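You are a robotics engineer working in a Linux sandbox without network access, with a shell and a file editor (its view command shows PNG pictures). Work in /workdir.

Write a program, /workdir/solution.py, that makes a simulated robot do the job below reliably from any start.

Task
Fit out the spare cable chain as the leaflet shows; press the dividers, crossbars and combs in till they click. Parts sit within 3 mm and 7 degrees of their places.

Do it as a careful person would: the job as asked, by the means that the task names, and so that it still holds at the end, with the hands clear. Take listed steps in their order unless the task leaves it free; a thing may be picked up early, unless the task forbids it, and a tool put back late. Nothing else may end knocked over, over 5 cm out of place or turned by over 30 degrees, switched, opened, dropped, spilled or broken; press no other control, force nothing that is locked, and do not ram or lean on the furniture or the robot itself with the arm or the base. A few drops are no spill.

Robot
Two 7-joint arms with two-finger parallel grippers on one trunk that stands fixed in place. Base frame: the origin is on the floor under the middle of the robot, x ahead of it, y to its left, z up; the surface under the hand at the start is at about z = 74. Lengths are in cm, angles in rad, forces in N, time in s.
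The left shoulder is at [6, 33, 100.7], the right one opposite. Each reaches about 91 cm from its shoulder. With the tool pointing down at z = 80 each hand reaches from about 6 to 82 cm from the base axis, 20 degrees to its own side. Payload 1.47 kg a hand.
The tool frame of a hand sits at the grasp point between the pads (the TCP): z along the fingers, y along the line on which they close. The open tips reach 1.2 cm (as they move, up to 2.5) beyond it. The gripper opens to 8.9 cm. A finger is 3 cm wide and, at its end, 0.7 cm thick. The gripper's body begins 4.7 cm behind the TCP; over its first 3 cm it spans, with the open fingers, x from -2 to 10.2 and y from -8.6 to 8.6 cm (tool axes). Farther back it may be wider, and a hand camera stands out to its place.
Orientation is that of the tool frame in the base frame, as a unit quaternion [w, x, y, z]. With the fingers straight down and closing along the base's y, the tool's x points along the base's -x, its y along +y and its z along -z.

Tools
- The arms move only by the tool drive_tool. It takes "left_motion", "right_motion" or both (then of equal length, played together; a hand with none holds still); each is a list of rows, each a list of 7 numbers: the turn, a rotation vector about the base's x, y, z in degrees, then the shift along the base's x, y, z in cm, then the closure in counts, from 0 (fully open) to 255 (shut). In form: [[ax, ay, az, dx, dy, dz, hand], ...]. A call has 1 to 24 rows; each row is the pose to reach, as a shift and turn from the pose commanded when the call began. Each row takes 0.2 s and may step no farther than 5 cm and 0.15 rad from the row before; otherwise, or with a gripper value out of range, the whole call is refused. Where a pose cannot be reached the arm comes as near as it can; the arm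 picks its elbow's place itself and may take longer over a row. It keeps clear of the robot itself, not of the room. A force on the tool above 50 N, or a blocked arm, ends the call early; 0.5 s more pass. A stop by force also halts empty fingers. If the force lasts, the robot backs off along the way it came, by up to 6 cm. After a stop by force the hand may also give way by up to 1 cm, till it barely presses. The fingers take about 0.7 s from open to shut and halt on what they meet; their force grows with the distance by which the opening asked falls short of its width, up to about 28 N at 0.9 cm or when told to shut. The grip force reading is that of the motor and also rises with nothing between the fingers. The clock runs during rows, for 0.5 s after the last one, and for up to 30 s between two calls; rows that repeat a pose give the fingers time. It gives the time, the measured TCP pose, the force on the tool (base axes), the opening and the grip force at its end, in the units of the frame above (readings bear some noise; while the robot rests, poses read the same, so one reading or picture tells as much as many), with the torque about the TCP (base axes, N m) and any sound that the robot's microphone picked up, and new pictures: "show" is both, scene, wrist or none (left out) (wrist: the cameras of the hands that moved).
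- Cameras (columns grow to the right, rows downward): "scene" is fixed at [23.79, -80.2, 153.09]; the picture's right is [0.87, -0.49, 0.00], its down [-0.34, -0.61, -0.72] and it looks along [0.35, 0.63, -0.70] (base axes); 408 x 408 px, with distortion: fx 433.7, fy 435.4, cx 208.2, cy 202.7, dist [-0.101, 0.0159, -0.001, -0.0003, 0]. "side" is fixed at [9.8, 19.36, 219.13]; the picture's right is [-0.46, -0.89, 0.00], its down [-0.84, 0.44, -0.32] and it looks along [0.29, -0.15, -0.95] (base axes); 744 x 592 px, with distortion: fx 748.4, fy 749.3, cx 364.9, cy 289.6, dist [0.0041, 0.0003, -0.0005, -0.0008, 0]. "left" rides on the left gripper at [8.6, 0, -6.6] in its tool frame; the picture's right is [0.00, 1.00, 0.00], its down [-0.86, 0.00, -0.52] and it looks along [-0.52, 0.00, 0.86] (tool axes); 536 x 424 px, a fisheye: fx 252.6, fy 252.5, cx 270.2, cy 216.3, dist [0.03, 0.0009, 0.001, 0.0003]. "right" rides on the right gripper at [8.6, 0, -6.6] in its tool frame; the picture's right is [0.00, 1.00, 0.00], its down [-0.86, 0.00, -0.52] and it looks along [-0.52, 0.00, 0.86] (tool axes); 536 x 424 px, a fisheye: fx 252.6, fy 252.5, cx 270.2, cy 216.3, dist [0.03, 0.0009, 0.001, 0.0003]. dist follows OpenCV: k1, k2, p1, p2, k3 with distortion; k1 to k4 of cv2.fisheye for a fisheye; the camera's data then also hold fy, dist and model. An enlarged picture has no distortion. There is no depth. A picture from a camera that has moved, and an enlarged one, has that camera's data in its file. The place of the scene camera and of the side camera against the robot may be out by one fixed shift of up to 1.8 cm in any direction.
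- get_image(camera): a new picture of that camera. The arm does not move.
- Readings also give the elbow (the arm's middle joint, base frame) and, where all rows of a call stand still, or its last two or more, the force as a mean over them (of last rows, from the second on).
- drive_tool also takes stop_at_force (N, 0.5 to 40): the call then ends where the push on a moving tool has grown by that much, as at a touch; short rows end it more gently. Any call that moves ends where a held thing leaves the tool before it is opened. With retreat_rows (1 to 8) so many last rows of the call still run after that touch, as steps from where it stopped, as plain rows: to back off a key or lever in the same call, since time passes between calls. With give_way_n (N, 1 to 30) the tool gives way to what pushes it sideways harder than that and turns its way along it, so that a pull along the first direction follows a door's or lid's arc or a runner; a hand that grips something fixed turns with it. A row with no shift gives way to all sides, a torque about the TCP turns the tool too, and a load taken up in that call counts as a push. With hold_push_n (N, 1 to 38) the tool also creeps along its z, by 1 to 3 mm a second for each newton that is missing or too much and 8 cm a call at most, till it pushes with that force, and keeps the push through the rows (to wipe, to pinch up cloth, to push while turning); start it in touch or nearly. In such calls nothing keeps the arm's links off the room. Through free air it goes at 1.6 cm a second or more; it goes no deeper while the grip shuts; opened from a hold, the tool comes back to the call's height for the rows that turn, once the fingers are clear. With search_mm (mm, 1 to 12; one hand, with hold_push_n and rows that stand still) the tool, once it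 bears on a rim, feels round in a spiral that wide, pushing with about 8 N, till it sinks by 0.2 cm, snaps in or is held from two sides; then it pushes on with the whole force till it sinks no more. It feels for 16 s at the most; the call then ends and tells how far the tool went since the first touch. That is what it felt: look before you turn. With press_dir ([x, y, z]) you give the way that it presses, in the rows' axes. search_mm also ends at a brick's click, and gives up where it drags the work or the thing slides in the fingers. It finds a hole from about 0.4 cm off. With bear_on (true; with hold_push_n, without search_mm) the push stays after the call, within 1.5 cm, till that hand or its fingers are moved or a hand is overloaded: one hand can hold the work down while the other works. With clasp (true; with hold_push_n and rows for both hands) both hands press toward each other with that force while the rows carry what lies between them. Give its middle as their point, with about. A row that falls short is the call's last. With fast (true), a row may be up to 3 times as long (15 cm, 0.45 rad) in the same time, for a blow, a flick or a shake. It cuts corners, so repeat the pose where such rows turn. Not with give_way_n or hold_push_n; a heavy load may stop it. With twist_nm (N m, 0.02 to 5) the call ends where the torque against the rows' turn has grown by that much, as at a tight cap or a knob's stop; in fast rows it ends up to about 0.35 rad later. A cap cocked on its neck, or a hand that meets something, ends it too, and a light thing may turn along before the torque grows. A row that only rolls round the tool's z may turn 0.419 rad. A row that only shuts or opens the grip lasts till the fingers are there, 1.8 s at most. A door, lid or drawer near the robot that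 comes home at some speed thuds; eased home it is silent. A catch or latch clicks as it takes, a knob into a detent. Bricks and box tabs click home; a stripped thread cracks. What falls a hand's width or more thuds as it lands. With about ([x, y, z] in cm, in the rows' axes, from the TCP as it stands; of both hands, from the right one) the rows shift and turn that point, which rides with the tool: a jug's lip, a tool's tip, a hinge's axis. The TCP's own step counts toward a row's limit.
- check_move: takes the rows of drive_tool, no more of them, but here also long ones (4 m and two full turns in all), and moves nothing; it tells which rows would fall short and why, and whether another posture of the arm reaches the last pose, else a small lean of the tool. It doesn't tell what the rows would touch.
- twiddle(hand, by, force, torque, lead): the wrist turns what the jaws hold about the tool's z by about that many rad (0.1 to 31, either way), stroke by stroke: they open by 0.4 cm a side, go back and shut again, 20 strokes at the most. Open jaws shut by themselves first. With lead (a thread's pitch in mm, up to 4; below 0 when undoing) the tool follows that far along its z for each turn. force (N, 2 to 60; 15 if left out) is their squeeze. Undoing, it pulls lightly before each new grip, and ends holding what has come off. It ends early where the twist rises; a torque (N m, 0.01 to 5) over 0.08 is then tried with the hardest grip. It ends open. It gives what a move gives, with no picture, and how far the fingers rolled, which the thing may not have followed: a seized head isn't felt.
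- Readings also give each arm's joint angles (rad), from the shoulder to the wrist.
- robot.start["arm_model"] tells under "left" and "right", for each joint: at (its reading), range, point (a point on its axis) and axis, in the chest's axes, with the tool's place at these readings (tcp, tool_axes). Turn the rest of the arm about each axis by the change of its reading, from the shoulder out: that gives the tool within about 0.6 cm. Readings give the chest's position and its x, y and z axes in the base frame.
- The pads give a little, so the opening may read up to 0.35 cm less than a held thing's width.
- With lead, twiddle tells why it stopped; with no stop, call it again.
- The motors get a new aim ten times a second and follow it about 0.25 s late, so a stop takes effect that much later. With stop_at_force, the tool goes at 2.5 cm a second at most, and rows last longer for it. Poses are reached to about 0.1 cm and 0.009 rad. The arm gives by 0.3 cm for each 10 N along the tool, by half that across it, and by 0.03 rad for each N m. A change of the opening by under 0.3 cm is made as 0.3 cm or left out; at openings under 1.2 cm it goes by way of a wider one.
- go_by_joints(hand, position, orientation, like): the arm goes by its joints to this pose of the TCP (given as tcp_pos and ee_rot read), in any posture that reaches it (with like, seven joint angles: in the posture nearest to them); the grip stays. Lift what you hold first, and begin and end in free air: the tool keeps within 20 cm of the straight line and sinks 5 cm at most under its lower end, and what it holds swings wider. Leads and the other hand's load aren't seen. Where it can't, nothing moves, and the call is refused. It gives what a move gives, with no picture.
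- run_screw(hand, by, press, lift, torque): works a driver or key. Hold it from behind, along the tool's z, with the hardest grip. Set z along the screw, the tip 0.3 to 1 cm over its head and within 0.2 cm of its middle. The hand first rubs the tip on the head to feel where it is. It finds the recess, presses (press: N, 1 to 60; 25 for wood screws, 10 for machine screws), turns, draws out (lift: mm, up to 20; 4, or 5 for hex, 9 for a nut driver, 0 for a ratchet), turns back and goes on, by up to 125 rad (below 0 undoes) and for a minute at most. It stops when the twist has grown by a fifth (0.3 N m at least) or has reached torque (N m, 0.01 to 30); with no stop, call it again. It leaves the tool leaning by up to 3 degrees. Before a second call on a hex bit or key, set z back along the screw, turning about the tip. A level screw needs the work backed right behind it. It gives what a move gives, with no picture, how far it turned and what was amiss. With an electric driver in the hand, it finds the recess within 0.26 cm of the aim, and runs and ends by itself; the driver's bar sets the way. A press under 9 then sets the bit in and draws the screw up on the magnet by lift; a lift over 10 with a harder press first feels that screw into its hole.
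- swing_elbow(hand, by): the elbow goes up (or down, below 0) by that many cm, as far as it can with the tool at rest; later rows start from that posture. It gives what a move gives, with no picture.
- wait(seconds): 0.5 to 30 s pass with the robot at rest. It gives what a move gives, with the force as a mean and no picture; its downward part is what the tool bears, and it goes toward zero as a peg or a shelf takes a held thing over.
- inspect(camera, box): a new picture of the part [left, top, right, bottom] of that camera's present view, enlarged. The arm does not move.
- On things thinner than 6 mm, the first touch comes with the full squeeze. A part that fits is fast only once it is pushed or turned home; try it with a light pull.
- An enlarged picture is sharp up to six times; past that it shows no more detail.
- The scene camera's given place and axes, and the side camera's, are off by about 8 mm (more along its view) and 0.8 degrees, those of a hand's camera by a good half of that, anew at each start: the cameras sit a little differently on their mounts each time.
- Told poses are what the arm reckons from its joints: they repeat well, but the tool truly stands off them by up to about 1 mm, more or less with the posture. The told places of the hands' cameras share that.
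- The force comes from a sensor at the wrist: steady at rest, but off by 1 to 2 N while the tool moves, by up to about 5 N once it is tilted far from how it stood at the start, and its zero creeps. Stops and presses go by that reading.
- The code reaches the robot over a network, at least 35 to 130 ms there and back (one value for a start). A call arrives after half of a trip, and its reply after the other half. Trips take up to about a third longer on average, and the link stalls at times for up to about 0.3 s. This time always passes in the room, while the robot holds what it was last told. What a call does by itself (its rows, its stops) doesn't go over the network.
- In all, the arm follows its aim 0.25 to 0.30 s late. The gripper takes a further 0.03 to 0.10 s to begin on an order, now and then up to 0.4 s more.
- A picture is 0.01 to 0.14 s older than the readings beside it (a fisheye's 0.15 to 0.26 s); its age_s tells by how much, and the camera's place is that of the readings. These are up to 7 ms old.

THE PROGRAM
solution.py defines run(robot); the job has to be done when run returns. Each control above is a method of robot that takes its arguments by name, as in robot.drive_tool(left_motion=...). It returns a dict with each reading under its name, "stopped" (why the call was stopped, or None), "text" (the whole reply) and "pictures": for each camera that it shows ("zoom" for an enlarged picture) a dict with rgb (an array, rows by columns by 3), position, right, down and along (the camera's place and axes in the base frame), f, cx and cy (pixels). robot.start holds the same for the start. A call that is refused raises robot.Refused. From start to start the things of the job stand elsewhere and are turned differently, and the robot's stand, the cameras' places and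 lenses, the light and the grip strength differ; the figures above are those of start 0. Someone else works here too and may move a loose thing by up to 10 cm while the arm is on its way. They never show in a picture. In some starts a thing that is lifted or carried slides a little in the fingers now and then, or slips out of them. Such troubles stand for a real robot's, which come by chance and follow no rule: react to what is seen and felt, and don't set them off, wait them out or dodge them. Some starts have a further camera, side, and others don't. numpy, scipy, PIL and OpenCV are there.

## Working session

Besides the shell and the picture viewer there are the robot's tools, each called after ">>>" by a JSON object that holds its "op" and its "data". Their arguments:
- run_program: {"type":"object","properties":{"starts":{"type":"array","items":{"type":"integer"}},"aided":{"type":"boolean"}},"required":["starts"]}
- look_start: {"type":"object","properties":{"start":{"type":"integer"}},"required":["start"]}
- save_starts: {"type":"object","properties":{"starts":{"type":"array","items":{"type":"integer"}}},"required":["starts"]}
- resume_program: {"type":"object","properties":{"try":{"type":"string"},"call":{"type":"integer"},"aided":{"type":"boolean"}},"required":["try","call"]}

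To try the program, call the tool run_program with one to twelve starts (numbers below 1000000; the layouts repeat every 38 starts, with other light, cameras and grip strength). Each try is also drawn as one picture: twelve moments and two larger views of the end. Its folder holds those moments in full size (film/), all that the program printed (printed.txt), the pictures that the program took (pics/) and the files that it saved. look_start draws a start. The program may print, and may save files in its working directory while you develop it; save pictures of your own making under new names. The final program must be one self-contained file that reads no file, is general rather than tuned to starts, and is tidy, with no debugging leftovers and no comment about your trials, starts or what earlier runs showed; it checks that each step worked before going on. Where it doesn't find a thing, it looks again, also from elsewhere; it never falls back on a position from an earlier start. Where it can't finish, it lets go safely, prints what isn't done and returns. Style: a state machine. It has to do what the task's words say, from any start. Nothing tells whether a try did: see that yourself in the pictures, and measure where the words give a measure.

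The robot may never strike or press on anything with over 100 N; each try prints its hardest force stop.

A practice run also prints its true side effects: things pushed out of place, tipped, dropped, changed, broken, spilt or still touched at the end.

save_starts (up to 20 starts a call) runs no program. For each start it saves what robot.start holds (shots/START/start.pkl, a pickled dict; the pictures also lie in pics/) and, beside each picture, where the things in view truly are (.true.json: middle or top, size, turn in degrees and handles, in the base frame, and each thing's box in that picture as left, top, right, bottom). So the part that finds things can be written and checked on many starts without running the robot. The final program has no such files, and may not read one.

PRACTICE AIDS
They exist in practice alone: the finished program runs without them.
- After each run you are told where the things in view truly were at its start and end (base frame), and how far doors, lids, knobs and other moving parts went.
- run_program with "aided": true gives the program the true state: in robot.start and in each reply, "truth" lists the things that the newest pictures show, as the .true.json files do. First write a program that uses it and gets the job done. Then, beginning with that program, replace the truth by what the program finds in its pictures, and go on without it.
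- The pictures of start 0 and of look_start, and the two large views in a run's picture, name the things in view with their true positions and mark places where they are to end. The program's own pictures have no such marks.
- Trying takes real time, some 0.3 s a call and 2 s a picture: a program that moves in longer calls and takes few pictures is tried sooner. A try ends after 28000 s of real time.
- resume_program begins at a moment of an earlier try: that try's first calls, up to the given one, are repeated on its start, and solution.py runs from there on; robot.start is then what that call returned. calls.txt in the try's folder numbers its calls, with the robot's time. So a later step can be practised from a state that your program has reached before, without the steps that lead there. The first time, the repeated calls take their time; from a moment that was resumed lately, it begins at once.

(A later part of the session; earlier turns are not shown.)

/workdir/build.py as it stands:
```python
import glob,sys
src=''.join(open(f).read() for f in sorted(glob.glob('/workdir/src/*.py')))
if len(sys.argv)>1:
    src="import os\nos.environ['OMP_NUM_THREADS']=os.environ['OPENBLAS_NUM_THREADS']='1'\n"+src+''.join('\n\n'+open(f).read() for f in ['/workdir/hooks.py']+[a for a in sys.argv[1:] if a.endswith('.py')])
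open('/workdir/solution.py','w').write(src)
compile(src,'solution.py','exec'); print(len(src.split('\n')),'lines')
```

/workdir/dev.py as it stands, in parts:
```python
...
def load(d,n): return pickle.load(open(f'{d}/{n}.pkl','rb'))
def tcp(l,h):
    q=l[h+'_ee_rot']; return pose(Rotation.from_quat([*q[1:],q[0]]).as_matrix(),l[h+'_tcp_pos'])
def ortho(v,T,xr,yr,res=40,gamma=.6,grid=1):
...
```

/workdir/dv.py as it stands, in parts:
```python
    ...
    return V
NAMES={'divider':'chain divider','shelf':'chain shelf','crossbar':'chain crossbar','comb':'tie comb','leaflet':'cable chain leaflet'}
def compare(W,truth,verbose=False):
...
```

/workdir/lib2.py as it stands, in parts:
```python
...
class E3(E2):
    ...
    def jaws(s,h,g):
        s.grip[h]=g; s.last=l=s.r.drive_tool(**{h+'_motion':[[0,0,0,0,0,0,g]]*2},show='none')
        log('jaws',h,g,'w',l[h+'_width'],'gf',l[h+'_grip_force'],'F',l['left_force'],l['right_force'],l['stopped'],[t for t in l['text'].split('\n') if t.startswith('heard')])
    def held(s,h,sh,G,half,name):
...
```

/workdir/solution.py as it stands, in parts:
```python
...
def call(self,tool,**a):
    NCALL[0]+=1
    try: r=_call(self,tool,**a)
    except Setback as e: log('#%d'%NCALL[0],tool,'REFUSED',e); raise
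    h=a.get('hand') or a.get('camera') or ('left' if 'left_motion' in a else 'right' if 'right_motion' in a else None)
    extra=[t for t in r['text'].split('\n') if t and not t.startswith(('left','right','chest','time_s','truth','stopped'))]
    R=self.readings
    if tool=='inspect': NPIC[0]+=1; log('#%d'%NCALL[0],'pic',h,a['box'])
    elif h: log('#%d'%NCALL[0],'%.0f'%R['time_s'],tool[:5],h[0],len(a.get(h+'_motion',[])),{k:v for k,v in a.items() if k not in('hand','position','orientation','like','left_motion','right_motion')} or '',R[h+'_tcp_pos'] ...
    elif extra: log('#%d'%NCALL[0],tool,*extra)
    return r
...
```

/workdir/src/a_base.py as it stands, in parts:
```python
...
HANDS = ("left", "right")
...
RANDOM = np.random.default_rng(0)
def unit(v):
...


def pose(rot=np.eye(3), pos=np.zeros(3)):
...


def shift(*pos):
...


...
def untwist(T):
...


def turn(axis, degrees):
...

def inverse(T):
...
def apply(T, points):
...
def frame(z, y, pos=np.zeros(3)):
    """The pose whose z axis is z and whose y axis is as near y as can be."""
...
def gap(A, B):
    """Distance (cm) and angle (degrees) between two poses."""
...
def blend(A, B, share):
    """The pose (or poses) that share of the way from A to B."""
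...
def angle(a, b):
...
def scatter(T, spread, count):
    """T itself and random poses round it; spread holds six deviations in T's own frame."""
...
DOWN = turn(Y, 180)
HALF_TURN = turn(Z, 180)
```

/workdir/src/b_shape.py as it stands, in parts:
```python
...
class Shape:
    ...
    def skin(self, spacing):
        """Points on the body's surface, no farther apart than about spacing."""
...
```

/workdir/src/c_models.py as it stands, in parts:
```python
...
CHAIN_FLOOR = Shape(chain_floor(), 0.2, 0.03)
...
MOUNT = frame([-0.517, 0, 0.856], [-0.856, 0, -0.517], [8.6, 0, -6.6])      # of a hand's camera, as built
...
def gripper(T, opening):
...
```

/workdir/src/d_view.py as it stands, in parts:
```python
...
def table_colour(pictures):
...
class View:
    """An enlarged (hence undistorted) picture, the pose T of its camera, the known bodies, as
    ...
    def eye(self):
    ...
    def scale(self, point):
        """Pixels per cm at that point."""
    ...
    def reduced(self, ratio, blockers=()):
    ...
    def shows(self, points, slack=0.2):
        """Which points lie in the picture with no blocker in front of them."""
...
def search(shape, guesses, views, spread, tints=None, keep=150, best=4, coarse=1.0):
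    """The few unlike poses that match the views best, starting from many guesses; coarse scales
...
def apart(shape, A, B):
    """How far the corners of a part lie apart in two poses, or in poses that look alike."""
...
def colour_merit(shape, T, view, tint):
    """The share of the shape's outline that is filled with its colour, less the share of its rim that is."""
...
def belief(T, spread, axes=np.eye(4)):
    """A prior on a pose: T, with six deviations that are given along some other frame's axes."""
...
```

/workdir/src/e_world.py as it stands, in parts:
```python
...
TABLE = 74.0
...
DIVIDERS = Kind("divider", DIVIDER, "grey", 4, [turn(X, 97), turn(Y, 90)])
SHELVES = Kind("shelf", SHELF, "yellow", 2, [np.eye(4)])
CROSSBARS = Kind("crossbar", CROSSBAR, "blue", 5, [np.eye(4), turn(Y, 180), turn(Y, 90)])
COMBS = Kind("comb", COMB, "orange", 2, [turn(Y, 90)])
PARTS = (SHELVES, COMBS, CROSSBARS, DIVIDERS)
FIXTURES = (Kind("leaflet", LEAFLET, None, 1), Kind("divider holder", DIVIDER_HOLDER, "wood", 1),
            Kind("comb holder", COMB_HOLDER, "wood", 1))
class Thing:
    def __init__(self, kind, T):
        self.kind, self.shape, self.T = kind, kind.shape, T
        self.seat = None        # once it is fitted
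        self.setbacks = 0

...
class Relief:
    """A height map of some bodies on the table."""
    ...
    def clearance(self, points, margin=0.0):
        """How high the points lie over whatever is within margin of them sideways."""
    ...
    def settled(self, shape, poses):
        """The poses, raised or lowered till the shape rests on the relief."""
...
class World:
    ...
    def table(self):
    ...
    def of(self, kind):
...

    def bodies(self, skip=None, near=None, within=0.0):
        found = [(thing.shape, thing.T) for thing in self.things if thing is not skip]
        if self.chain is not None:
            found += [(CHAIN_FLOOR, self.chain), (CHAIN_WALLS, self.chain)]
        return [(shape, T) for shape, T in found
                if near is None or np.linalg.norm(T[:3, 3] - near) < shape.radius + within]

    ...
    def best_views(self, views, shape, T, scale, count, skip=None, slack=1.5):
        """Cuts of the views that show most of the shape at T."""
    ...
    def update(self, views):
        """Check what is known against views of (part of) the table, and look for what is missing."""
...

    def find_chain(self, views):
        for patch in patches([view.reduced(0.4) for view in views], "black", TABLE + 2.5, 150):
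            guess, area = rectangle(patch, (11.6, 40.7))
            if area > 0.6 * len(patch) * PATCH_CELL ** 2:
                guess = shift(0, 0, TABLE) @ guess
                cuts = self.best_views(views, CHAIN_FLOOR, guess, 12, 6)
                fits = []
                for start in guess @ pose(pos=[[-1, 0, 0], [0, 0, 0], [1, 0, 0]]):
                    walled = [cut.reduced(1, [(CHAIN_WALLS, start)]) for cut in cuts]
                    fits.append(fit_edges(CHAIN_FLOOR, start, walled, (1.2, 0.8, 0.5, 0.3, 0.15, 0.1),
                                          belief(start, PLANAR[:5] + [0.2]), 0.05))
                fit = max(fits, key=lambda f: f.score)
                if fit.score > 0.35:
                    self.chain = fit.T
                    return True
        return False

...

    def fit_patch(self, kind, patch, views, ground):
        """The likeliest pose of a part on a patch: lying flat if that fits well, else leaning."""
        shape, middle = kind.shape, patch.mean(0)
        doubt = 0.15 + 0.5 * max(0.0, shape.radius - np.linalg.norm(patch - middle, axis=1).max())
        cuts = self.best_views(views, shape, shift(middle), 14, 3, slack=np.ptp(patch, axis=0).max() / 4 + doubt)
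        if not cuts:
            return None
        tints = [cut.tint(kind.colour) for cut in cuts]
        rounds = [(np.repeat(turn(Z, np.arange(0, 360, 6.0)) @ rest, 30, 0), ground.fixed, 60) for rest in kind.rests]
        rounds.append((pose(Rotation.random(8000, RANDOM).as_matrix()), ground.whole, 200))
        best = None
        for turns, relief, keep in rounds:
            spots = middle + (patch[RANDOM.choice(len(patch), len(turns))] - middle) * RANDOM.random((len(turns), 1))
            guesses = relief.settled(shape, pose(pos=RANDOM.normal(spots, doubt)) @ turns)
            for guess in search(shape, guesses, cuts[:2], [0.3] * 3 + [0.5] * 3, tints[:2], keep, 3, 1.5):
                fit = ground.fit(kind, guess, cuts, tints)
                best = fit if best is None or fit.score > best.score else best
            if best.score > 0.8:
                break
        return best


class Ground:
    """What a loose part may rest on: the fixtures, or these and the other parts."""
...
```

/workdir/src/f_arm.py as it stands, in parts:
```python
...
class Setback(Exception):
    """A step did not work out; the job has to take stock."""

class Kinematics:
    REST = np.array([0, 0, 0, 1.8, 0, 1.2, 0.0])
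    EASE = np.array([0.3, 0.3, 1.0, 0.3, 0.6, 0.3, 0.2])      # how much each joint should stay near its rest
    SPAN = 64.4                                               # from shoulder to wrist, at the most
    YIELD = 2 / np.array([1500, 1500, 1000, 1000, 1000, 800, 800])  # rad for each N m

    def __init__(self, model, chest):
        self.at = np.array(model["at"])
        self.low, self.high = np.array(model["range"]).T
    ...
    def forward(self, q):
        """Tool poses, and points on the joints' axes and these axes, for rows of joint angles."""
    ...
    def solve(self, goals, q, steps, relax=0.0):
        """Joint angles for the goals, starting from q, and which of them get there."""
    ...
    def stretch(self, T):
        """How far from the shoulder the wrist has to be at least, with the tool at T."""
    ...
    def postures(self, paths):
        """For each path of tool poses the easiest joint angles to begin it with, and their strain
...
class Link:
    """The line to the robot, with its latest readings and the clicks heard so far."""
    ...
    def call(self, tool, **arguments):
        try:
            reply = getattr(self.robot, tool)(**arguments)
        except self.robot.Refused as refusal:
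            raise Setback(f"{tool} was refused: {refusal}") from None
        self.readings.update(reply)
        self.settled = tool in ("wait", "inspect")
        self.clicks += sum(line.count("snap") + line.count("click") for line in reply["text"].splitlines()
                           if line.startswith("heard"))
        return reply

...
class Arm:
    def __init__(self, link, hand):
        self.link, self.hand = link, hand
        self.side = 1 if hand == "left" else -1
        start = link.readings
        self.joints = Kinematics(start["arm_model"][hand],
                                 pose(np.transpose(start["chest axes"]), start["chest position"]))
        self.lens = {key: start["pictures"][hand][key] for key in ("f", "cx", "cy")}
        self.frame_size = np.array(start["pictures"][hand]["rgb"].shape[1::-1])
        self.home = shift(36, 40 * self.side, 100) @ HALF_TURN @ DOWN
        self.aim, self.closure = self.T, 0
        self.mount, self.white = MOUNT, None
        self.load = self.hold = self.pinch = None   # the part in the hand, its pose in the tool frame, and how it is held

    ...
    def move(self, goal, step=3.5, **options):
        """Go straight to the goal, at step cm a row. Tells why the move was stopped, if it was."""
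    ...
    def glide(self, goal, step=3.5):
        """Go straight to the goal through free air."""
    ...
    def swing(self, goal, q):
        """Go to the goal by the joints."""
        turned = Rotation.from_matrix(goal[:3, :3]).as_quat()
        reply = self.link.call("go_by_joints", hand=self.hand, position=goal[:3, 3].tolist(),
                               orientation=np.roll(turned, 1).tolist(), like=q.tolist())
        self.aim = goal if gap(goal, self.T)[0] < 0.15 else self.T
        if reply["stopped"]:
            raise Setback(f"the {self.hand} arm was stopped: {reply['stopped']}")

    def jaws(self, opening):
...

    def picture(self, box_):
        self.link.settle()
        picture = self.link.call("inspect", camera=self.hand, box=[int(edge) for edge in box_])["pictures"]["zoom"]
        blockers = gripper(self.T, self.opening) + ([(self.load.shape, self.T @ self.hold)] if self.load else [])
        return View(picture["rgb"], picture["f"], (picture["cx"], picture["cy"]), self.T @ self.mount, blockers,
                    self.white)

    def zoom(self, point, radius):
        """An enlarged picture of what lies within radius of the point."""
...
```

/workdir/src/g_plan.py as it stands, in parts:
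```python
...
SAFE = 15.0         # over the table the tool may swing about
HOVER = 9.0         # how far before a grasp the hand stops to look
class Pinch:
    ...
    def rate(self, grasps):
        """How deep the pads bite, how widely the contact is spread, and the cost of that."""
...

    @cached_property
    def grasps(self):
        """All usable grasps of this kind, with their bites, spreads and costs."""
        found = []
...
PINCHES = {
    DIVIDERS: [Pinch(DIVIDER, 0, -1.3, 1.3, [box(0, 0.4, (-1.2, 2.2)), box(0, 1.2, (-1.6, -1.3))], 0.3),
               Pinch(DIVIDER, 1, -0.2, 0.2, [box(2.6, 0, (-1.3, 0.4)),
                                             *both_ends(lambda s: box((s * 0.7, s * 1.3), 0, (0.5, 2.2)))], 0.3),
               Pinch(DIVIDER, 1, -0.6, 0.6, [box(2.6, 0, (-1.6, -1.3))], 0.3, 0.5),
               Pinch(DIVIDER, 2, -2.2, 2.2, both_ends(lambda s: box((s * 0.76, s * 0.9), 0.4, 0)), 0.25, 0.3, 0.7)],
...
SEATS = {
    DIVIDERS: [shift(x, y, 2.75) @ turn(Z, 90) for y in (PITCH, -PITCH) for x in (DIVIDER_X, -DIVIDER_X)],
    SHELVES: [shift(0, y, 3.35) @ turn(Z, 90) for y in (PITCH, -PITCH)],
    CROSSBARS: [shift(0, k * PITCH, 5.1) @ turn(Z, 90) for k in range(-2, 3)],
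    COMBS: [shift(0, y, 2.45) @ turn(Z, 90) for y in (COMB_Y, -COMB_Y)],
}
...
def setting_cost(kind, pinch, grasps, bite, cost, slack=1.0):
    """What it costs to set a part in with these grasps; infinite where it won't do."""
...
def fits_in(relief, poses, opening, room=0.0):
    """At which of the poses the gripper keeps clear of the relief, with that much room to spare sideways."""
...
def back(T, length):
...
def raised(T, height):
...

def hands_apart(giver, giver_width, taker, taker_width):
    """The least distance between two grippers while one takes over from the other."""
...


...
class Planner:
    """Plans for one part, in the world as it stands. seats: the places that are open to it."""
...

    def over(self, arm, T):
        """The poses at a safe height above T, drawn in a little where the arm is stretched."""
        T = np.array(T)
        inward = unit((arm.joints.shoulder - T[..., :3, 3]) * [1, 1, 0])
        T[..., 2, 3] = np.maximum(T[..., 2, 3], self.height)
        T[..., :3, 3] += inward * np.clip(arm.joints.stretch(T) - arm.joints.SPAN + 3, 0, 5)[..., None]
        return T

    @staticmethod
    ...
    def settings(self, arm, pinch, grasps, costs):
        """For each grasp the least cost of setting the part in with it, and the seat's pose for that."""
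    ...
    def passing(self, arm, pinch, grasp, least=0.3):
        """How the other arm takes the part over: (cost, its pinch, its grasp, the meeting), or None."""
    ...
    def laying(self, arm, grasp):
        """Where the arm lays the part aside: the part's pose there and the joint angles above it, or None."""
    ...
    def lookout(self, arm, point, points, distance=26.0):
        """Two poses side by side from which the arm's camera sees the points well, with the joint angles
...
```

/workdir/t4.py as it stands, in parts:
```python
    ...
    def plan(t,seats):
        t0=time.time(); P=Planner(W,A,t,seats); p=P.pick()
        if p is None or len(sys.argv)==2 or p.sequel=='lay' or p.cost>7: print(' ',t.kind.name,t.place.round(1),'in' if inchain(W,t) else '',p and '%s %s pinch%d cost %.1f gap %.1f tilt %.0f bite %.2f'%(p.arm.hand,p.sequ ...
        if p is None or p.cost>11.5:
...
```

```bash
cd /workdir; cat > src/h_job.py <<'EOF'


# ---------------------------------------------------------------------------
# The job, as a state machine: each state is a method that returns the next one.
# ---------------------------------------------------------------------------
ORDER = (DIVIDERS, SHELVES, CROSSBARS, COMBS)
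ENTRY = {DIVIDERS: 0.65, SHELVES: 1.8, CROSSBARS: 0.7, COMBS: 0.65}     # height over its seat at which a part enters
# Places (x, y to the arm's own side) and forward leans of the camera for a survey, and shifts for further ones.
SPOTS = np.array([(60, 42, 12), (76, 42, 22), (76, 14, 22), (60, 14, 12), (43, 14, 9), (43, 42, 9)], float)
SPOT_SHIFTS = np.array([(0, 0, 0), (-6, -13, 0), (-3, 9, 8)], float)
PATIENCE = 14       # setbacks in a row before the job is given up


class Job:
    def __init__(self, robot):
        self.link = Link(robot)
        self.arms = [Arm(self.link, hand) for hand in HANDS]
        self.world = World()
        self.state = self.calibrate
        self.thing = self.arm = self.plan = self.seat = None
        self.views = []
        self.surveys = self.fresh_surveys = self.setbacks = 0

    def run(self):
        while self.state:
            try:
                self.state = self.state()
            except Setback as setback:
                print(f"{self.state.__name__}: {setback}")
                self.setbacks += 1
                if self.thing:
                    self.thing.setbacks += 1
                self.state = self.recover if self.setbacks < PATIENCE + 3 else None
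        for kind in ORDER:
            if self.open_seats(kind):
                print(f"Not done: {len(self.open_seats(kind))} x {kind.name}")

    # -- what is to be done ---------------------------------------------------
    def open_seats(self, kind):
        taken = [thing.seat for thing in self.world.of(kind) if thing.seat is not None]
        return [seat for seat in SEATS[kind] if all(gap(seat, other)[0] > 1 for other in taken)]

    def due(self):
        """The kind of part whose turn it is."""
        return next((kind for kind in ORDER if self.open_seats(kind)), None)

    def planner(self, thing=None):
        thing = thing or self.thing
        ready = thing.kind is self.due() and not set(self.world.strays()) - {thing}
        return Planner(self.world, self.arms, thing, self.open_seats(thing.kind) if ready else [])

    # -- getting about --------------------------------------------------------
    def other(self, arm):
        return self.arms[self.arms.index(arm) - 1]

    def rise(self, arm):
        if arm.aim[2, 3] < self.world.table + SAFE - 1.5:
            arm.glide(above(arm, arm.aim, self.world.table + SAFE))

    def swing(self, arm, goal, q, detours=2):
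        """Go to the goal by the joints; by way of a higher pose if something is in the way."""
        poses = arm.joints.forward(np.linspace(arm.q, q, 24))[0]
        relief = self.world.relief(arm.load)
        clear = fits_in(relief, raised(poses[2:-2], -1.5), arm.opening, 1.0).all()
        if arm.load:
            clear &= relief.clearance(apply(poses @ arm.hold, arm.load.shape.skin(1.0)), 1.2)[2:-2].min() > 1.5
        try:
            if clear:
                return arm.swing(goal, q)
        except Refusal:
            pass
        halfway = (arm.q + q) / 2
        stop = blend(arm.T, goal, 0.5)
        stop = above(arm, pose(arm.joints.forward(halfway)[0][0, :3, :3], stop[:3, 3]), stop[2, 3] + 7)
        halfway, there = arm.joints.solve(stop[None], halfway[None], 30)
        if not detours or not there[0]:
            raise Setback(f"the {arm.hand} arm finds no free way")
        self.swing(arm, stop, halfway[0], detours - 1)
        self.swing(arm, goal, q, detours - 1)

    def travel(self, arm, goal, q=None, alone=True):
        """Take the arm to a pose at a safe height, with the other one out of its way."""
        if alone:
            self.park(self.other(arm))
        self.rise(arm)
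        if q is None:
            (q,), (strain,) = arm.joints.postures(goal[None, None])
            if not np.isfinite(strain):
                raise Setback(f"the {arm.hand} arm cannot reach its goal")
        self.swing(arm, goal, q)

    def park(self, arm):
        if gap(arm.aim, arm.home)[0] > 1:
            self.travel(arm, arm.home, alone=False)

    def visit(self, arm, spot):
        x, y, lean = spot
        turned = HALF_TURN @ turn(Y, lean) @ DOWN
        self.travel(arm, shift(np.array([x, y * arm.side, TABLE + 39]) - apply(turned, MOUNT[:3, 3])) @ turned)

    # -- states: looking ------------------------------------------------------
    def calibrate(self):
        for arm in self.arms[::-1]:
            for spot in SPOTS[[5, 0, 4, 1]]:
                if arm.mount is MOUNT:
                    self.visit(arm, spot)
                    arm.calibrate()
        return self.survey

    def survey(self):
        views = []
        for arm in self.arms:
            own = []
            for spot in SPOTS + SPOT_SHIFTS[self.surveys % len(SPOT_SHIFTS)]:
                self.visit(arm, spot)
                own += [arm.picture(box_) for box_ in ((85, 15, 315, 245), (225, 15, 455, 245))]
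            arm.white = table_colour([view.rgb for view in own])
            views += [View(view.rgb, view.f, view.centre, view.T, view.blockers, arm.white) for view in own]
        self.surveys += 1
        self.fresh_surveys += 1
        self.world.update(views)
        return self.choose

    def choose(self):
        """Settle on the next part: one that lies in the chain, else the handiest of those that are due."""
        world, kind = self.world, self.due()
        self.thing = None
        if kind is None:
            return self.review
        if self.setbacks >= PATIENCE:
            return self.finish
        wanted = world.strays() or [thing for thing in world.of(kind) if thing.seat is None]
        if world.missing() and self.fresh_surveys < (2 if wanted else 4):
            return self.survey
        if not wanted:
            return self.finish
        self.thing = min(wanted, key=lambda thing: 2 * thing.setbacks + 6 * bool(world.burdens(thing))
                         + world.crowding(thing) - thing.place[2])
        self.thing = next(iter(world.burdens(self.thing)), self.thing)
        return self.locate

    def locate(self):
        """Look at the part from two sides, close by."""
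        thing, planner = self.thing, self.planner()
        points = apply(thing.T, thing.shape.skin(thing.shape.radius / 3))
        lookouts = [(arm, found) for arm in self.arms for found in [planner.lookout(arm, thing.place, points)] if found]
        if not lookouts:
            raise Setback(f"no view of the {thing.kind.name}")
        arm, (poses, q, _) = min(lookouts, key=lambda entry: entry[1][2] - 0.01 * entry[0].side * thing.place[1])
        self.arm = arm
        self.travel(arm, poses[0], q)
        for radius, path in ((thing.shape.radius + 5, poses), (thing.shape.radius + 13, poses[::-1])):
            self.views = []
            for T in path:
                arm.glide(T)
                self.views.append(arm.zoom(thing.place, radius))
            if self.world.relocate(thing, self.views):
                return self.decide
        self.world.things.remove(thing)
        self.world.update(self.views)
        self.fresh_surveys = 1
        raise Setback(f"the {thing.kind.name} is not where it was")

    def decide(self):
        planner = self.planner()
        self.plan = planner.pick()
        if self.plan is None or self.plan.cost > 11.5:
            drag = planner.drag()
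            if drag:
                self.plan = drag
                return self.drag
        if self.plan is None:
            raise Setback(f"no way to get at the {self.thing.kind.name}")
        return self.pick

    def approach(self, arm, tool, q, opening):
        """Stop short of a tool pose at the part, and look whether it is still as it was. Gives the
        pose, corrected by what the arm's own camera sees."""
        thing, self.arm = self.thing, arm
        self.travel(arm, above(arm, back(tool, HOVER), self.world.table + SAFE), q)
        arm.jaws(opening)
        arm.glide(back(tool, HOVER))
        view = arm.zoom(thing.place, thing.shape.radius + 2.5)
        fit = self.world.verify(thing, thing.T, view, [0.03] * 3 + [0.1] * 3)
        if fit is None:
            return tool
        if fit.score < 0.45 or apart(thing.shape, fit.T, thing.T) > 0.5:
            raise Setback(f"the {thing.kind.name} does not lie as it did")
        return fit.T @ inverse(thing.T) @ tool

    # -- states: getting hold of a part ---------------------------------------
    def pick(self):
        thing, plan = self.thing, self.plan
        arm = plan.arm
        tool = self.approach(arm, thing.T @ plan.grasp, plan.q, plan.opening)
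        arm.glide(back(tool, 3.0))
        if arm.move(tool, 0.3, stop_at_force=5) and gap(arm.T, tool)[0] > 0.25:
            raise Setback(f"the fingers met something on their way to the {thing.kind.name}")
        arm.grip(thing, plan.pinch, inverse(plan.grasp) @ inverse(tool) @ arm.T)
        if arm.move(raised(arm.aim, 4), 0.5, stop_at_force=12):
            raise Setback(f"the {thing.kind.name} is caught or has slipped")
        self.rise(arm)
        return self.measure

    def drag(self):
        """Slide the part to an open place under a finger tip."""
        arm, tool, way, q = self.plan
        tool = self.approach(arm, tool, q, 0)
        arm.glide(back(tool, 1.5))
        arm.glide(raised(tool, 0.6))
        if not arm.move(raised(tool, -0.4), 0.1, stop_at_force=4):
            raise Setback(f"the finger tip missed the {self.thing.kind.name}")
        arm.move(shift(way) @ arm.aim, 0.5, hold_push_n=5, press_dir=[0, 0, -1])
        self.thing.T = shift((arm.T - tool)[:2, 3], 0) @ self.thing.T
        arm.aim = arm.T
        arm.glide(raised(arm.aim, 2))
        self.setbacks += 0.5
        return self.locate

    def measure(self):
        """See how the part sits in the hand, and choose what to do with it."""
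        arm, planner = self.arm, self.planner()
        arm.measure()
        grasp = inverse(arm.hold)
        bite, _, cost = arm.pinch.rate(grasp[None])
        costs, seats = planner.settings(arm, arm.pinch, grasp[None],
                                        setting_cost(self.thing.kind, arm.pinch, grasp[None], bite, cost, 1.5))
        if np.isfinite(costs[0]):
            self.seat = seats[0]
            return self.carry
        self.plan = planner.passing(arm, arm.pinch, grasp) if planner.seats else None
        return self.hand_over if self.plan else self.lay

    def hand_over(self):
        _, pinch, taking, (part, q_giver, q_taker) = self.plan
        thing, giver, taker = self.thing, self.arm, self.other(self.arm)
        giving = part @ inverse(giver.hold)
        self.travel(giver, giving, q_giver)
        giver.measure()
        part = giver.T @ giver.hold
        taker.jaws(pinch.width + 1.0)
        self.travel(taker, shift(0, 8 * taker.side, 0) @ back(part @ taking, 7), q_taker, alone=False)
        taker.glide(back(part @ taking, 5))
        view = taker.zoom(part[:3, 3], thing.shape.radius + 1.5).reduced(1, gripper(giver.T, giver.opening))
        fit = fit_edges(thing.shape, part, [view], (0.3, 0.2, 0.12, 0.08, 0.05), belief(part, [0.03] * 3 + [0.12] * 3))
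        if fit.score > 0.45:
            part = fit.T
        taker.glide(back(part @ taking, 3))
        if taker.move(part @ taking, 0.3, stop_at_force=5):
            taker.glide(back(taker.aim, 6))
            raise Setback("the hands met")
        try:
            taker.grip(thing, pinch, inverse(taking))
        except Setback:
            taker.glide(back(taker.aim, 6))
            raise
        self.arm = taker
        giver.release(1.0)
        giver.glide(back(giver.aim, 6))
        giver.glide(shift(0, 8 * giver.side, 0) @ giver.aim)
        self.park(giver)
        return self.measure

    def lay(self):
        """Lay the part down at an open place that both arms reach."""
        arm, thing = self.arm, self.thing
        found = self.planner().laying(arm, inverse(arm.hold))
        if not found:
            raise Setback(f"no place to lay the {thing.kind.name} down")
        part, q = found
        tool = part @ inverse(arm.hold)
        self.travel(arm, above(arm, tool, self.world.table + SAFE), q)
        arm.glide(raised(tool, 1.2))
        arm.move(raised(tool, -0.1), 0.15, stop_at_force=4)
        thing.T = self.world.relief(thing).settled(thing.shape, (arm.T @ arm.hold)[None])[0]
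        arm.release(1.0)
        arm.glide(back(arm.aim, 4))
        self.setbacks += 0.5
        return self.locate if thing.kind is self.due() else self.choose

    # -- states: putting it in ------------------------------------------------
    def seated(self):
        """The tool's pose with the held part at its seat."""
        return self.world.chain @ self.seat @ inverse(self.arm.hold)

    def carry(self):
        arm = self.arm
        tool = self.seated()
        over = above(arm, tool, self.world.table + SAFE)
        self.travel(arm, over, arm.joints.postures(np.array([[over, tool]]))[0][0])
        return self.align

    def align(self):
        """Over the seat, see the chain and the part with the same camera."""
        arm, world = self.arm, self.world
        for height in (7.0, 2.5):
            arm.glide(raised(self.seated(), ENTRY[self.thing.kind] + height))
            place = (world.chain @ self.seat)[:3, 3]
            world.refit_chain([arm.zoom(place, 9)], place, self.thing)
            if height > 5:
                arm.measure()
        return self.insert

    def insert(self):
        return None

    def recover(self):
        return None

    def review(self):
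        return self.finish

    def finish(self):
        for arm in self.arms:
            self.park(arm)
        return None


def run(robot):
    Job(robot).run()
EOF
python - <<'EOF'
import re
def sub(f,a,b,n=1):
    s=open(f).read(); assert s.count(a)>=1,(f,a); open(f,'w').write(s.replace(a,b) if n==0 else s.replace(a,b,n))
g='src/g_plan.py'
sub(g,'''    def over(self, arm, T):
        """The poses at a safe height above T, drawn in a little where the arm is stretched."""
        T = np.array(T)
        inward = unit((arm.joints.shoulder - T[..., :3, 3]) * [1, 1, 0])
        T[..., 2, 3] = np.maximum(T[..., 2, 3], self.height)
        T[..., :3, 3] += inward * np.clip(arm.joints.stretch(T) - arm.joints.SPAN + 3, 0, 5)[..., None]
        return T
''','''    def over(self, arm, T):
        return above(arm, T, self.height)
''')
sub(g,'''def hands_apart(''','''def above(arm, T, height):
    """The poses at that height above T, drawn in a little where the arm is stretched."""
    T = np.array(T)
    inward = unit((arm.joints.shoulder - T[..., :3, 3]) * [1, 1, 0])
    T[..., 2, 3] = np.maximum(T[..., 2, 3], height)
    T[..., :3, 3] += inward * np.clip(arm.joints.stretch(T) - arm.joints.SPAN + 3, 0, 5)[..., None]
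    return T


def hands_apart(''')
f='src/f_arm.py'
sub(f,'''class Kinematics:''','''class Refusal(Setback):
    """The robot would not do a move."""


class Kinematics:''')
sub(f,'raise Setback(f"{tool} was refused','raise Refusal(f"{tool} was refused')
sub(f,'''    def picture(self, box_):''','''    def grip(self, thing, pinch, hold):
        """Shut the jaws on a part, which should then sit at hold in the tool's frame."""
        wide = self.opening
        self.jaws(0)
        if abs(self.opening - pinch.width) > min(0.35, 0.6 * pinch.width):
            missed = self.opening
            self.jaws(wide)
            raise Setback(f"the jaws shut to {missed:.1f} cm on the {thing.kind.name}, not to {pinch.width:.1f}")
        self.load, self.pinch, self.hold = thing, pinch, hold

    def release(self, by):
        self.jaws(self.opening + by)
        self.load = self.pinch = self.hold = None

    def measure(self):
        """Find from a picture how the part sits between the pads."""
        shape, pinch = self.load.shape, self.pinch
        if abs(self.opening - pinch.width) > min(0.35, 0.6 * pinch.width):
            raise Setback(f"the {self.load.kind.name} has slipped")
        view = self.zoom((self.T @ self.hold)[:3, 3], shape.radius + 1.0)
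        view = View(view.rgb, view.f, view.centre, self.mount, gripper(np.eye(4), pinch.width), self.white)
        fit = pinch.see(view, self.hold, self.load.kind.colour)
        if fit.score < 0.4:
            raise Setback(f"the {self.load.kind.name} is not seen in the hand")
        self.hold = fit.T

    def picture(self, box_):''')
sub(g,'''    @cached_property
    def grasps(self):''','''    def see(self, view, hold, colour):
        """The pose of the part between the pads, near hold, from a view that is given in the tool's frame."""
        axis = hold[:3, :3] @ self.axis
        upright = turn(np.cross(axis, Y * np.sign(axis[1])), angle(axis, Y * np.sign(axis[1])))
        hold = pose(upright[:3, :3] @ hold[:3, :3], hold[:3, 3])
        hold = shift(0, -apply(hold, self.middle * self.axis)[1], 0) @ hold
        free = np.r_[self.axis, 1 - self.axis]
        small = view.reduced(min(1.0, 25 / view.scale(hold[:3, 3])))
        tint, fine = small.tint(colour), view.tint(colour)
        reaches = np.geomspace(0.2, 0.03, 5)
        fits = []
        for spread in (0.0, 1.0, 4.0):
            play = 0.004 + free * ([0.1] * 3 + [0.2] * 3)
            guesses = search(self.shape, scatter(hold, spread * free * play, 1500), [small], play, [tint], 80, 3) if spread else [hold]
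            for guess in guesses:
                fit = fit_edges(self.shape, guess, [view], reaches, belief(guess, play + 0.01), 0.01)
                fit.score = (0.75 * fit.score + 0.25 * colour_merit(self.shape, fit.T, view, fine)
                             - 0.05 * min(apart(self.shape, fit.T, hold), 2))
                fits.append(fit)
            if spread and max(fit.score for fit in fits) > 0.6:
                break
        return max(fits, key=lambda fit: fit.score)

    @cached_property
    def grasps(self):''')
e='src/e_world.py'
sub(e,'''    def bodies(self,''','''    def loose(self):
        return [thing for thing in self.things if thing.kind in PARTS and thing.seat is None]

    def missing(self):
        return self.chain is None or any(len(self.of(kind)) < kind.count for kind in PARTS + FIXTURES)

    def strays(self):
        """The loose parts that lie in or on the chain."""
        return [thing for thing in self.loose() if
                (np.abs(apply(inverse(self.chain) @ thing.T, thing.shape.skin(1.0))[:, :2]) < [5.2, 20.5]).all(1).any()]

    def burdens(self, thing):
        """The loose parts that lie on top of this one."""
        own = Relief([(thing.shape, thing.T)], self.table - 9)
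        return [other for other in self.loose() if other is not thing and other.place[2] > thing.place[2]
                and (own.clearance(apply(other.T, other.shape.skin(0.4))) < 8).mean() > 0.04]

    def crowding(self, thing):
        """How high, on average, the things round a part stand over the table."""
        points = apply(thing.T, thing.shape.skin(1.0))
        return (points[:, 2] - self.relief(thing).clearance(points, 2.4)).mean() - self.table

    def bodies(self,''')
sub(e,'''    def find_chain(self, views):''','''    def verify(self, thing, T, view, spread):
        """The fit of a thing near T in one close view, or None if that shows too little of it."""
        cut = view.cut(T[:3, 3], thing.shape.radius + 1.5, 40, self.bodies(thing, T[:3, 3], 15))
        if not cut or cut.shows(apply(T, thing.shape.skin(thing.shape.radius / 5)), 0.5).mean() < 0.3:
            return None
        return fit_edges(thing.shape, T, [cut], (0.3, 0.2, 0.12, 0.08, 0.05), belief(T, spread))

    def relocate(self, thing, views):
        """Refine a loose part's pose, and what stands near it, on close views. Tells whether it is there."""
        shape, kind = thing.shape, thing.kind
        self.refit_chain(views, thing.place, None)
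        ground = Ground(self, thing)
        guesses = [thing.T]
        fresh = self.fit_patch(kind, apply(thing.T, shape.skin(0.5)), views, ground, thing)
        guesses += [fresh.T] if fresh else []
        fits = []
        for guess in guesses:
            cuts = self.best_views(views, shape, guess, 30, 2, thing)
            if cuts:
                fits.append(ground.fit(kind, guess, cuts, [cut.tint(kind.colour) for cut in cuts]))
        fit = max(fits, key=lambda f: f.score, default=None)
        if fit is None or fit.score < 0.5:
            return False
        thing.T = fit.T
        thing.score = fit.score
        return True

    def refit_chain(self, views, place, skip):
        """Refine the chain's pose on what close views show of it round a place."""
        blockers = [body for body in self.bodies(skip, place, 20) if body[0] is not CHAIN_FLOOR]
        cuts = list(filter(None, (view.cut(place, 10, 30, blockers) for view in views)))
        fit = fit_edges(CHAIN_FLOOR, self.chain, cuts, (0.4, 0.25, 0.15, 0.1, 0.06, 0.05),
                        belief(self.chain, [0.003, 0.003, 0.005, 0.2, 0.2, 0.1]), 0.03 * (len(cuts) > 1))
        good = fit.score > 0.35 and fit.count > 60
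        if good:
            self.chain = fit.T
            for thing in self.things:
                if thing.seat is not None:
                    thing.T = self.chain @ thing.seat
        return good

    def find_chain(self, views):''')
sub(e,'def fit_patch(self, kind, patch, views, ground):','def fit_patch(self, kind, patch, views, ground, skip=None):')
sub(e,'cuts = self.best_views(views, shape, shift(middle), 14, 3, slack=np.ptp(patch, axis=0).max() / 4 + doubt)','cuts = self.best_views(views, shape, shift(middle), 14, 3, skip, np.ptp(patch, axis=0).max() / 4 + doubt)')
EOF
cat > hooks.py <<'EOF'
import pickle,time,sys,traceback,io,builtins
np.set_printoptions(precision=2,suppress=True,linewidth=220)
cv2.setNumThreads(1)
LIVE=not globals().get('OFFLINE')
LOG=open('log.txt','w') if LIVE else sys.stdout
TAPE=open('tape.pkl','wb') if LIVE else None
def log(*a): builtins.print(*a,file=LOG,flush=True)
def print(*a): log('!!',*a); LIVE and builtins.print(*a)
_call=Link.call; NCALL=[0]; NPIC=[0]; TRUTH={}
def packr(r):
    r=dict(r); r['pictures']={k:{**p,'rgb':cv2.imencode('.png',p['rgb'],[cv2.IMWRITE_PNG_COMPRESSION,1])[1]} for k,p in (r.get('pictures') or {}).items()}; return r
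def call(self,tool,**a):
    try: r=_call(self,tool,**a)
    except Setback as e:
        log('#-',tool,'REFUSED',e)
        if LIVE: pickle.dump((NCALL[0],tool,str(e)),TAPE); TAPE.flush()
        raise
    NCALL[0]+=1
    if LIVE: pickle.dump((NCALL[0],tool,packr(r)),TAPE); TAPE.flush()
    h=a.get('hand') or a.get('camera') or ('left' if 'left_motion' in a else 'right' if 'right_motion' in a else None)
    extra=[t for t in r['text'].split('\n') if t and not t.startswith(('left','right','chest','time_s','truth','stopped'))]
    R=self.readings
    if tool=='inspect': NPIC[0]+=1; log('#%d'%NCALL[0],'pic',h,a['box'])
    elif h: log('#%d'%NCALL[0],'%.0f'%R['time_s'],tool[:5],h[0],len(a.get(h+'_motion',[])),{k:v for k,v in a.items() if k not in('hand','position','orientation','like','left_motion','right_motion')} or '',R[h+'_tcp_pos'],'F',R[h+'_force'],'w',R[h+'_width'],R[h+'_grip_force'],(r['stopped'] or '')[:200],*extra)
    elif extra: log('#%d'%NCALL[0],tool,*extra)
    return r
Link.call=call
NAMES={'divider':'chain divider','shelf':'chain shelf','crossbar':'chain crossbar','comb':'tie comb','leaflet':'cable chain leaflet'}
def truth_of(kind,p):
    c=[(np.linalg.norm(np.array(u['centre'])-p),i,u) for i,u in enumerate(JOB[0].link.readings.get('truth') or []) if u['name']==NAMES.get(kind.name,kind.name)] if JOB else []
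    if not c: return ''
    u=min(c)[2]; return 'truth-d %s tilt %s'%(np.array(u['centre'])-p,u.get('tilt'))
JOB=[]
def pp(T): return '%s r%s'%(T[:3,3],np.degrees(untwist(T)[:3]).round(1))
def dd(A,B): return 'd%s r%s'%((B-A)[:3,3],np.degrees(untwist(B@inverse(A))[:3]).round(1))
def wrap(cls,name,after):
    f=getattr(cls,name)
    def g(*a,**k):
        t0=time.process_time(); pre=after(None,*a) if after.__defaults__ else None
        r=f(*a,**k); m=after(r,*a,pre=pre or 0) if after.__defaults__ else after(r,*a)
        log('   ',name,m,'(%.1fs)'%(time.process_time()-t0)); return r
    g.__name__=name; setattr(cls,name,g)
LASTFIT=[None]; _fe=fit_edges; FITS=[]
def fit_edges(shapes,T,views,*a):
    r=_fe(shapes,T,views,*a); LASTFIT[0]=r; r.views=views; r.shapes=shapes; return r
def keep(name,r):
    if not LIVE and r is not None: FITS.append((NCALL[0],name,r))
def _see(r,self,view,hold,c): keep('see',r); return '%.2f n%d %s hold %s'%(r.score,r.count,dd(hold,r.T),r.T[:3,3])+' '+(truth_of(JOB[0].thing.kind,(JOB[0].arm.T@r.T)[:3,3]) if JOB else '')
wrap(Pinch,'see',_see)
def _ver(r,self,thing,T,*a): keep('verify',r); return r and '%.2f n%d %s %s'%(r.score,r.count,dd(T,r.T),truth_of(thing.kind,r.T[:3,3]))
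wrap(World,'verify',_ver)
def _rel(r,self,thing,*a,pre=None):
    if pre is None: return [thing.T.copy()]
    return '%s %.2f %s at %s tilt %.0f %s'%(r,getattr(thing,'score',0),dd(pre[0],thing.T),thing.place,angle(thing.T[:3,2],Z),truth_of(thing.kind,thing.place))
wrap(World,'relocate',_rel)
def _rc(r,self,views,place,*a,pre=None):
    if pre is None: return [self.chain.copy()]
    keep('chain',LASTFIT[0]); return '%s %.2f n%d moved %s now %s'%(r,LASTFIT[0].score,LASTFIT[0].count,apply(self.chain@inverse(pre[0]),place)-place,pp(self.chain))
wrap(World,'refit_chain',_rc)
wrap(World,'update',lambda r,self,v:(None if self.chain is None else pp(self.chain),len(self.things),' | '.join('%s %s %.2f'%(t.kind.name[:5],t.place.round(1),getattr(t,'score',0)) for t in self.things if t.seat is None) if len(v)>4 else ''))
wrap(Planner,'pick',lambda p,self:p and '%s %s pinch%d cost %.1f gap %.1f tilt %.0f bite %.2f'%(p.arm.hand,p.sequel,PINCHES[self.kind].index(p.pinch),p.cost,p.opening-p.pinch.width,angle((self.thing.T@p.grasp)[:3,2],-Z),p.pinch.rate(p.grasp[None])[0][0]))
wrap(Planner,'drag',lambda d,self:d and (d[0].hand,d[2].round(1),'tilt %.0f'%angle(d[1][:3,2],-Z)))
def _consts():
    C={k:v for k,v in globals().items() if isinstance(v,(Shape,Kind)) or k=='MOUNT'}
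    C.update({f'{k.name}{i}':p for k,ps in PINCHES.items() for i,p in enumerate(ps)}); C.update({k.name:k for k in FIXTURES})
    C.update({k:v for k,v in globals().items() if isinstance(v,type) and v.__module__==Job.__module__})
    return C
class _P(pickle.Pickler):
    def persistent_id(s,o): return 'ROBOT' if o is s.robot else s.ids.get(id(o))
    def reducer_override(s,o):
        if isinstance(o,View): return View,(o.rgb,o.f,o.centre,o.T,[],o.white)
        return NotImplemented
class _U(pickle.Unpickler):
    def persistent_load(s,k): return s.robot if k=='ROBOT' else s.C[k]
def save_state(job):
    os.makedirs('st',exist_ok=True); d=dict(job.__dict__); d['state']=job.state.__name__; pics=job.link.readings.pop('pictures',None)
    with open('st/%04d_%s.pkl'%(NCALL[0],d['state']),'wb') as f:
        p=_P(f); p.robot=job.link.robot; p.ids={id(v):k for k,v in _consts().items()}; p.dump((d,NCALL[0],RANDOM.bit_generator.state))
def load_state(path,robot):
    u=_U(open(path,'rb')); u.robot=robot; u.C=_consts(); d,NCALL[0],RANDOM.bit_generator.state=u.load()
    job=Job.__new__(Job); job.__dict__.update(d); job.state=getattr(job,d['state']); JOB[:]=[job]; return job
def _state(name):
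    f=getattr(Job,name)
    def g(self):
        if LIVE: save_state(self)
        log('==',name,self.thing.kind.name if self.thing else '','call',NCALL[0],'cpu %.0f'%time.process_time(),'setbacks',self.setbacks)
        if STOP and STOP(self,name): return None
        return f(self)
    g.__name__=name; setattr(Job,name,g)
STOP=None; RESUME=None
def hook_states():
    for n in 'calibrate survey choose locate decide pick drag measure hand_over lay carry align insert press let_go push check recover review finish clear'.split():
        if hasattr(Job,n): _state(n)
def run(robot):
    hook_states()
    job=load_state(RESUME,robot) if RESUME else Job(robot); JOB[:]=[job]
    try: job.run()
    except Exception: log(traceback.format_exc()); raise
    finally: log('END cpu %.0f calls %d pics %d clicks %d'%(time.process_time(),NCALL[0],NPIC[0],job.link.clicks))
EOF
python build.py dev
```

```text
2161 lines
```

>>> {"op": "run_program", "data": {"starts": [13], "aided": true}}

```text
start 13: the program ran to its end; ended at 129 s after 118 calls; force stops 0; side effects: chain divider0 is still touched; picture: runs/014_start13/film.png
truly, at the start (base frame, cm): chain shelf middle [69.3, -28.0, 76.1], turned -95.0 degrees; chain shelf middle [68.7, -34.6, 76.1], turned -95.0 degrees; chain divider middle [44.0, 4.2, 74.4], turned -150.0 degrees; chain divider middle [30.6, -17.1, 74.4], turned -103.0 degrees; chain divider middle [77.3, -5.5, 74.4], turned -3.0 degrees; chain divider middle [59.9, -48.2, 74.4], turned 62.0 degrees; chain crossbar middle [34.1, 25.8, 74.7], turned 72.0 degrees; chain crossbar middle [45.8, 31.1, 74.7], turned 179.0 degrees; chain crossbar middle [58.1, 41.7, 74.7], turned 57.0 degrees; chain crossbar middle [77.7, 25.0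, 74.7], turned 96.0 degrees; chain crossbar middle [62.4, 25.7, 74.7], turned -83.0 degrees; tie comb middle [72.9, 15.6, 74.6], turned -87.0 degrees; tie comb middle [70.6, -16.9, 74.6], turned 67.0 degrees; divider holder middle [62.2, -30.7, 74.9], turned -95.0 degrees; comb holder middle [71.0, 0.0, 74.8], turned -90.0 degrees
truly, at the end (base frame, cm): chain shelf middle [69.3, -28.0, 76.1], turned -95.0 degrees; chain shelf middle [68.7, -34.6, 76.1], turned -95.0 degrees; chain divider middle [58.1, 6.4, 79.5], turned -90.0 degrees; chain divider middle [30.6, -17.1, 74.4], turned -103.0 degrees; chain divider middle [77.3, -5.5, 74.4], turned -3.0 degrees; chain divider middle [59.9, -48.2, 74.4], turned 62.0 degrees; chain crossbar middle [34.1, 25.8, 74.7], turned 72.0 degrees; chain crossbar middle [45.8, 31.1, 74.7], turned 179.0 degrees; chain crossbar middle [58.1, 41.7, 74.7], turned 57.0 degrees; chain crossbar middle [77.7, 25.0, 74.7], turned 96.0 degrees; chain crossbar middle [62.4, 25.7, 74.7], turned -83.0 degrees; tie comb middle [72.9, 15.6, 74.6], turned -87.0 degrees; tie comb middle [70.6, -16.9, 74.6], turned 67.0 degrees; comb holder middle [71.0, 0.0, 74.8], turned -90.0 degrees; cable chain leaflet middle [91.1, -0.8, 87.3], turned -88.0 degrees; divider holder middle [62.2, -30.7, 74.9], turned -95.0 degrees
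Not done: 4 x divider
Not done: 2 x shelf
Not done: 5 x crossbar
Not done: 2 x comb
```

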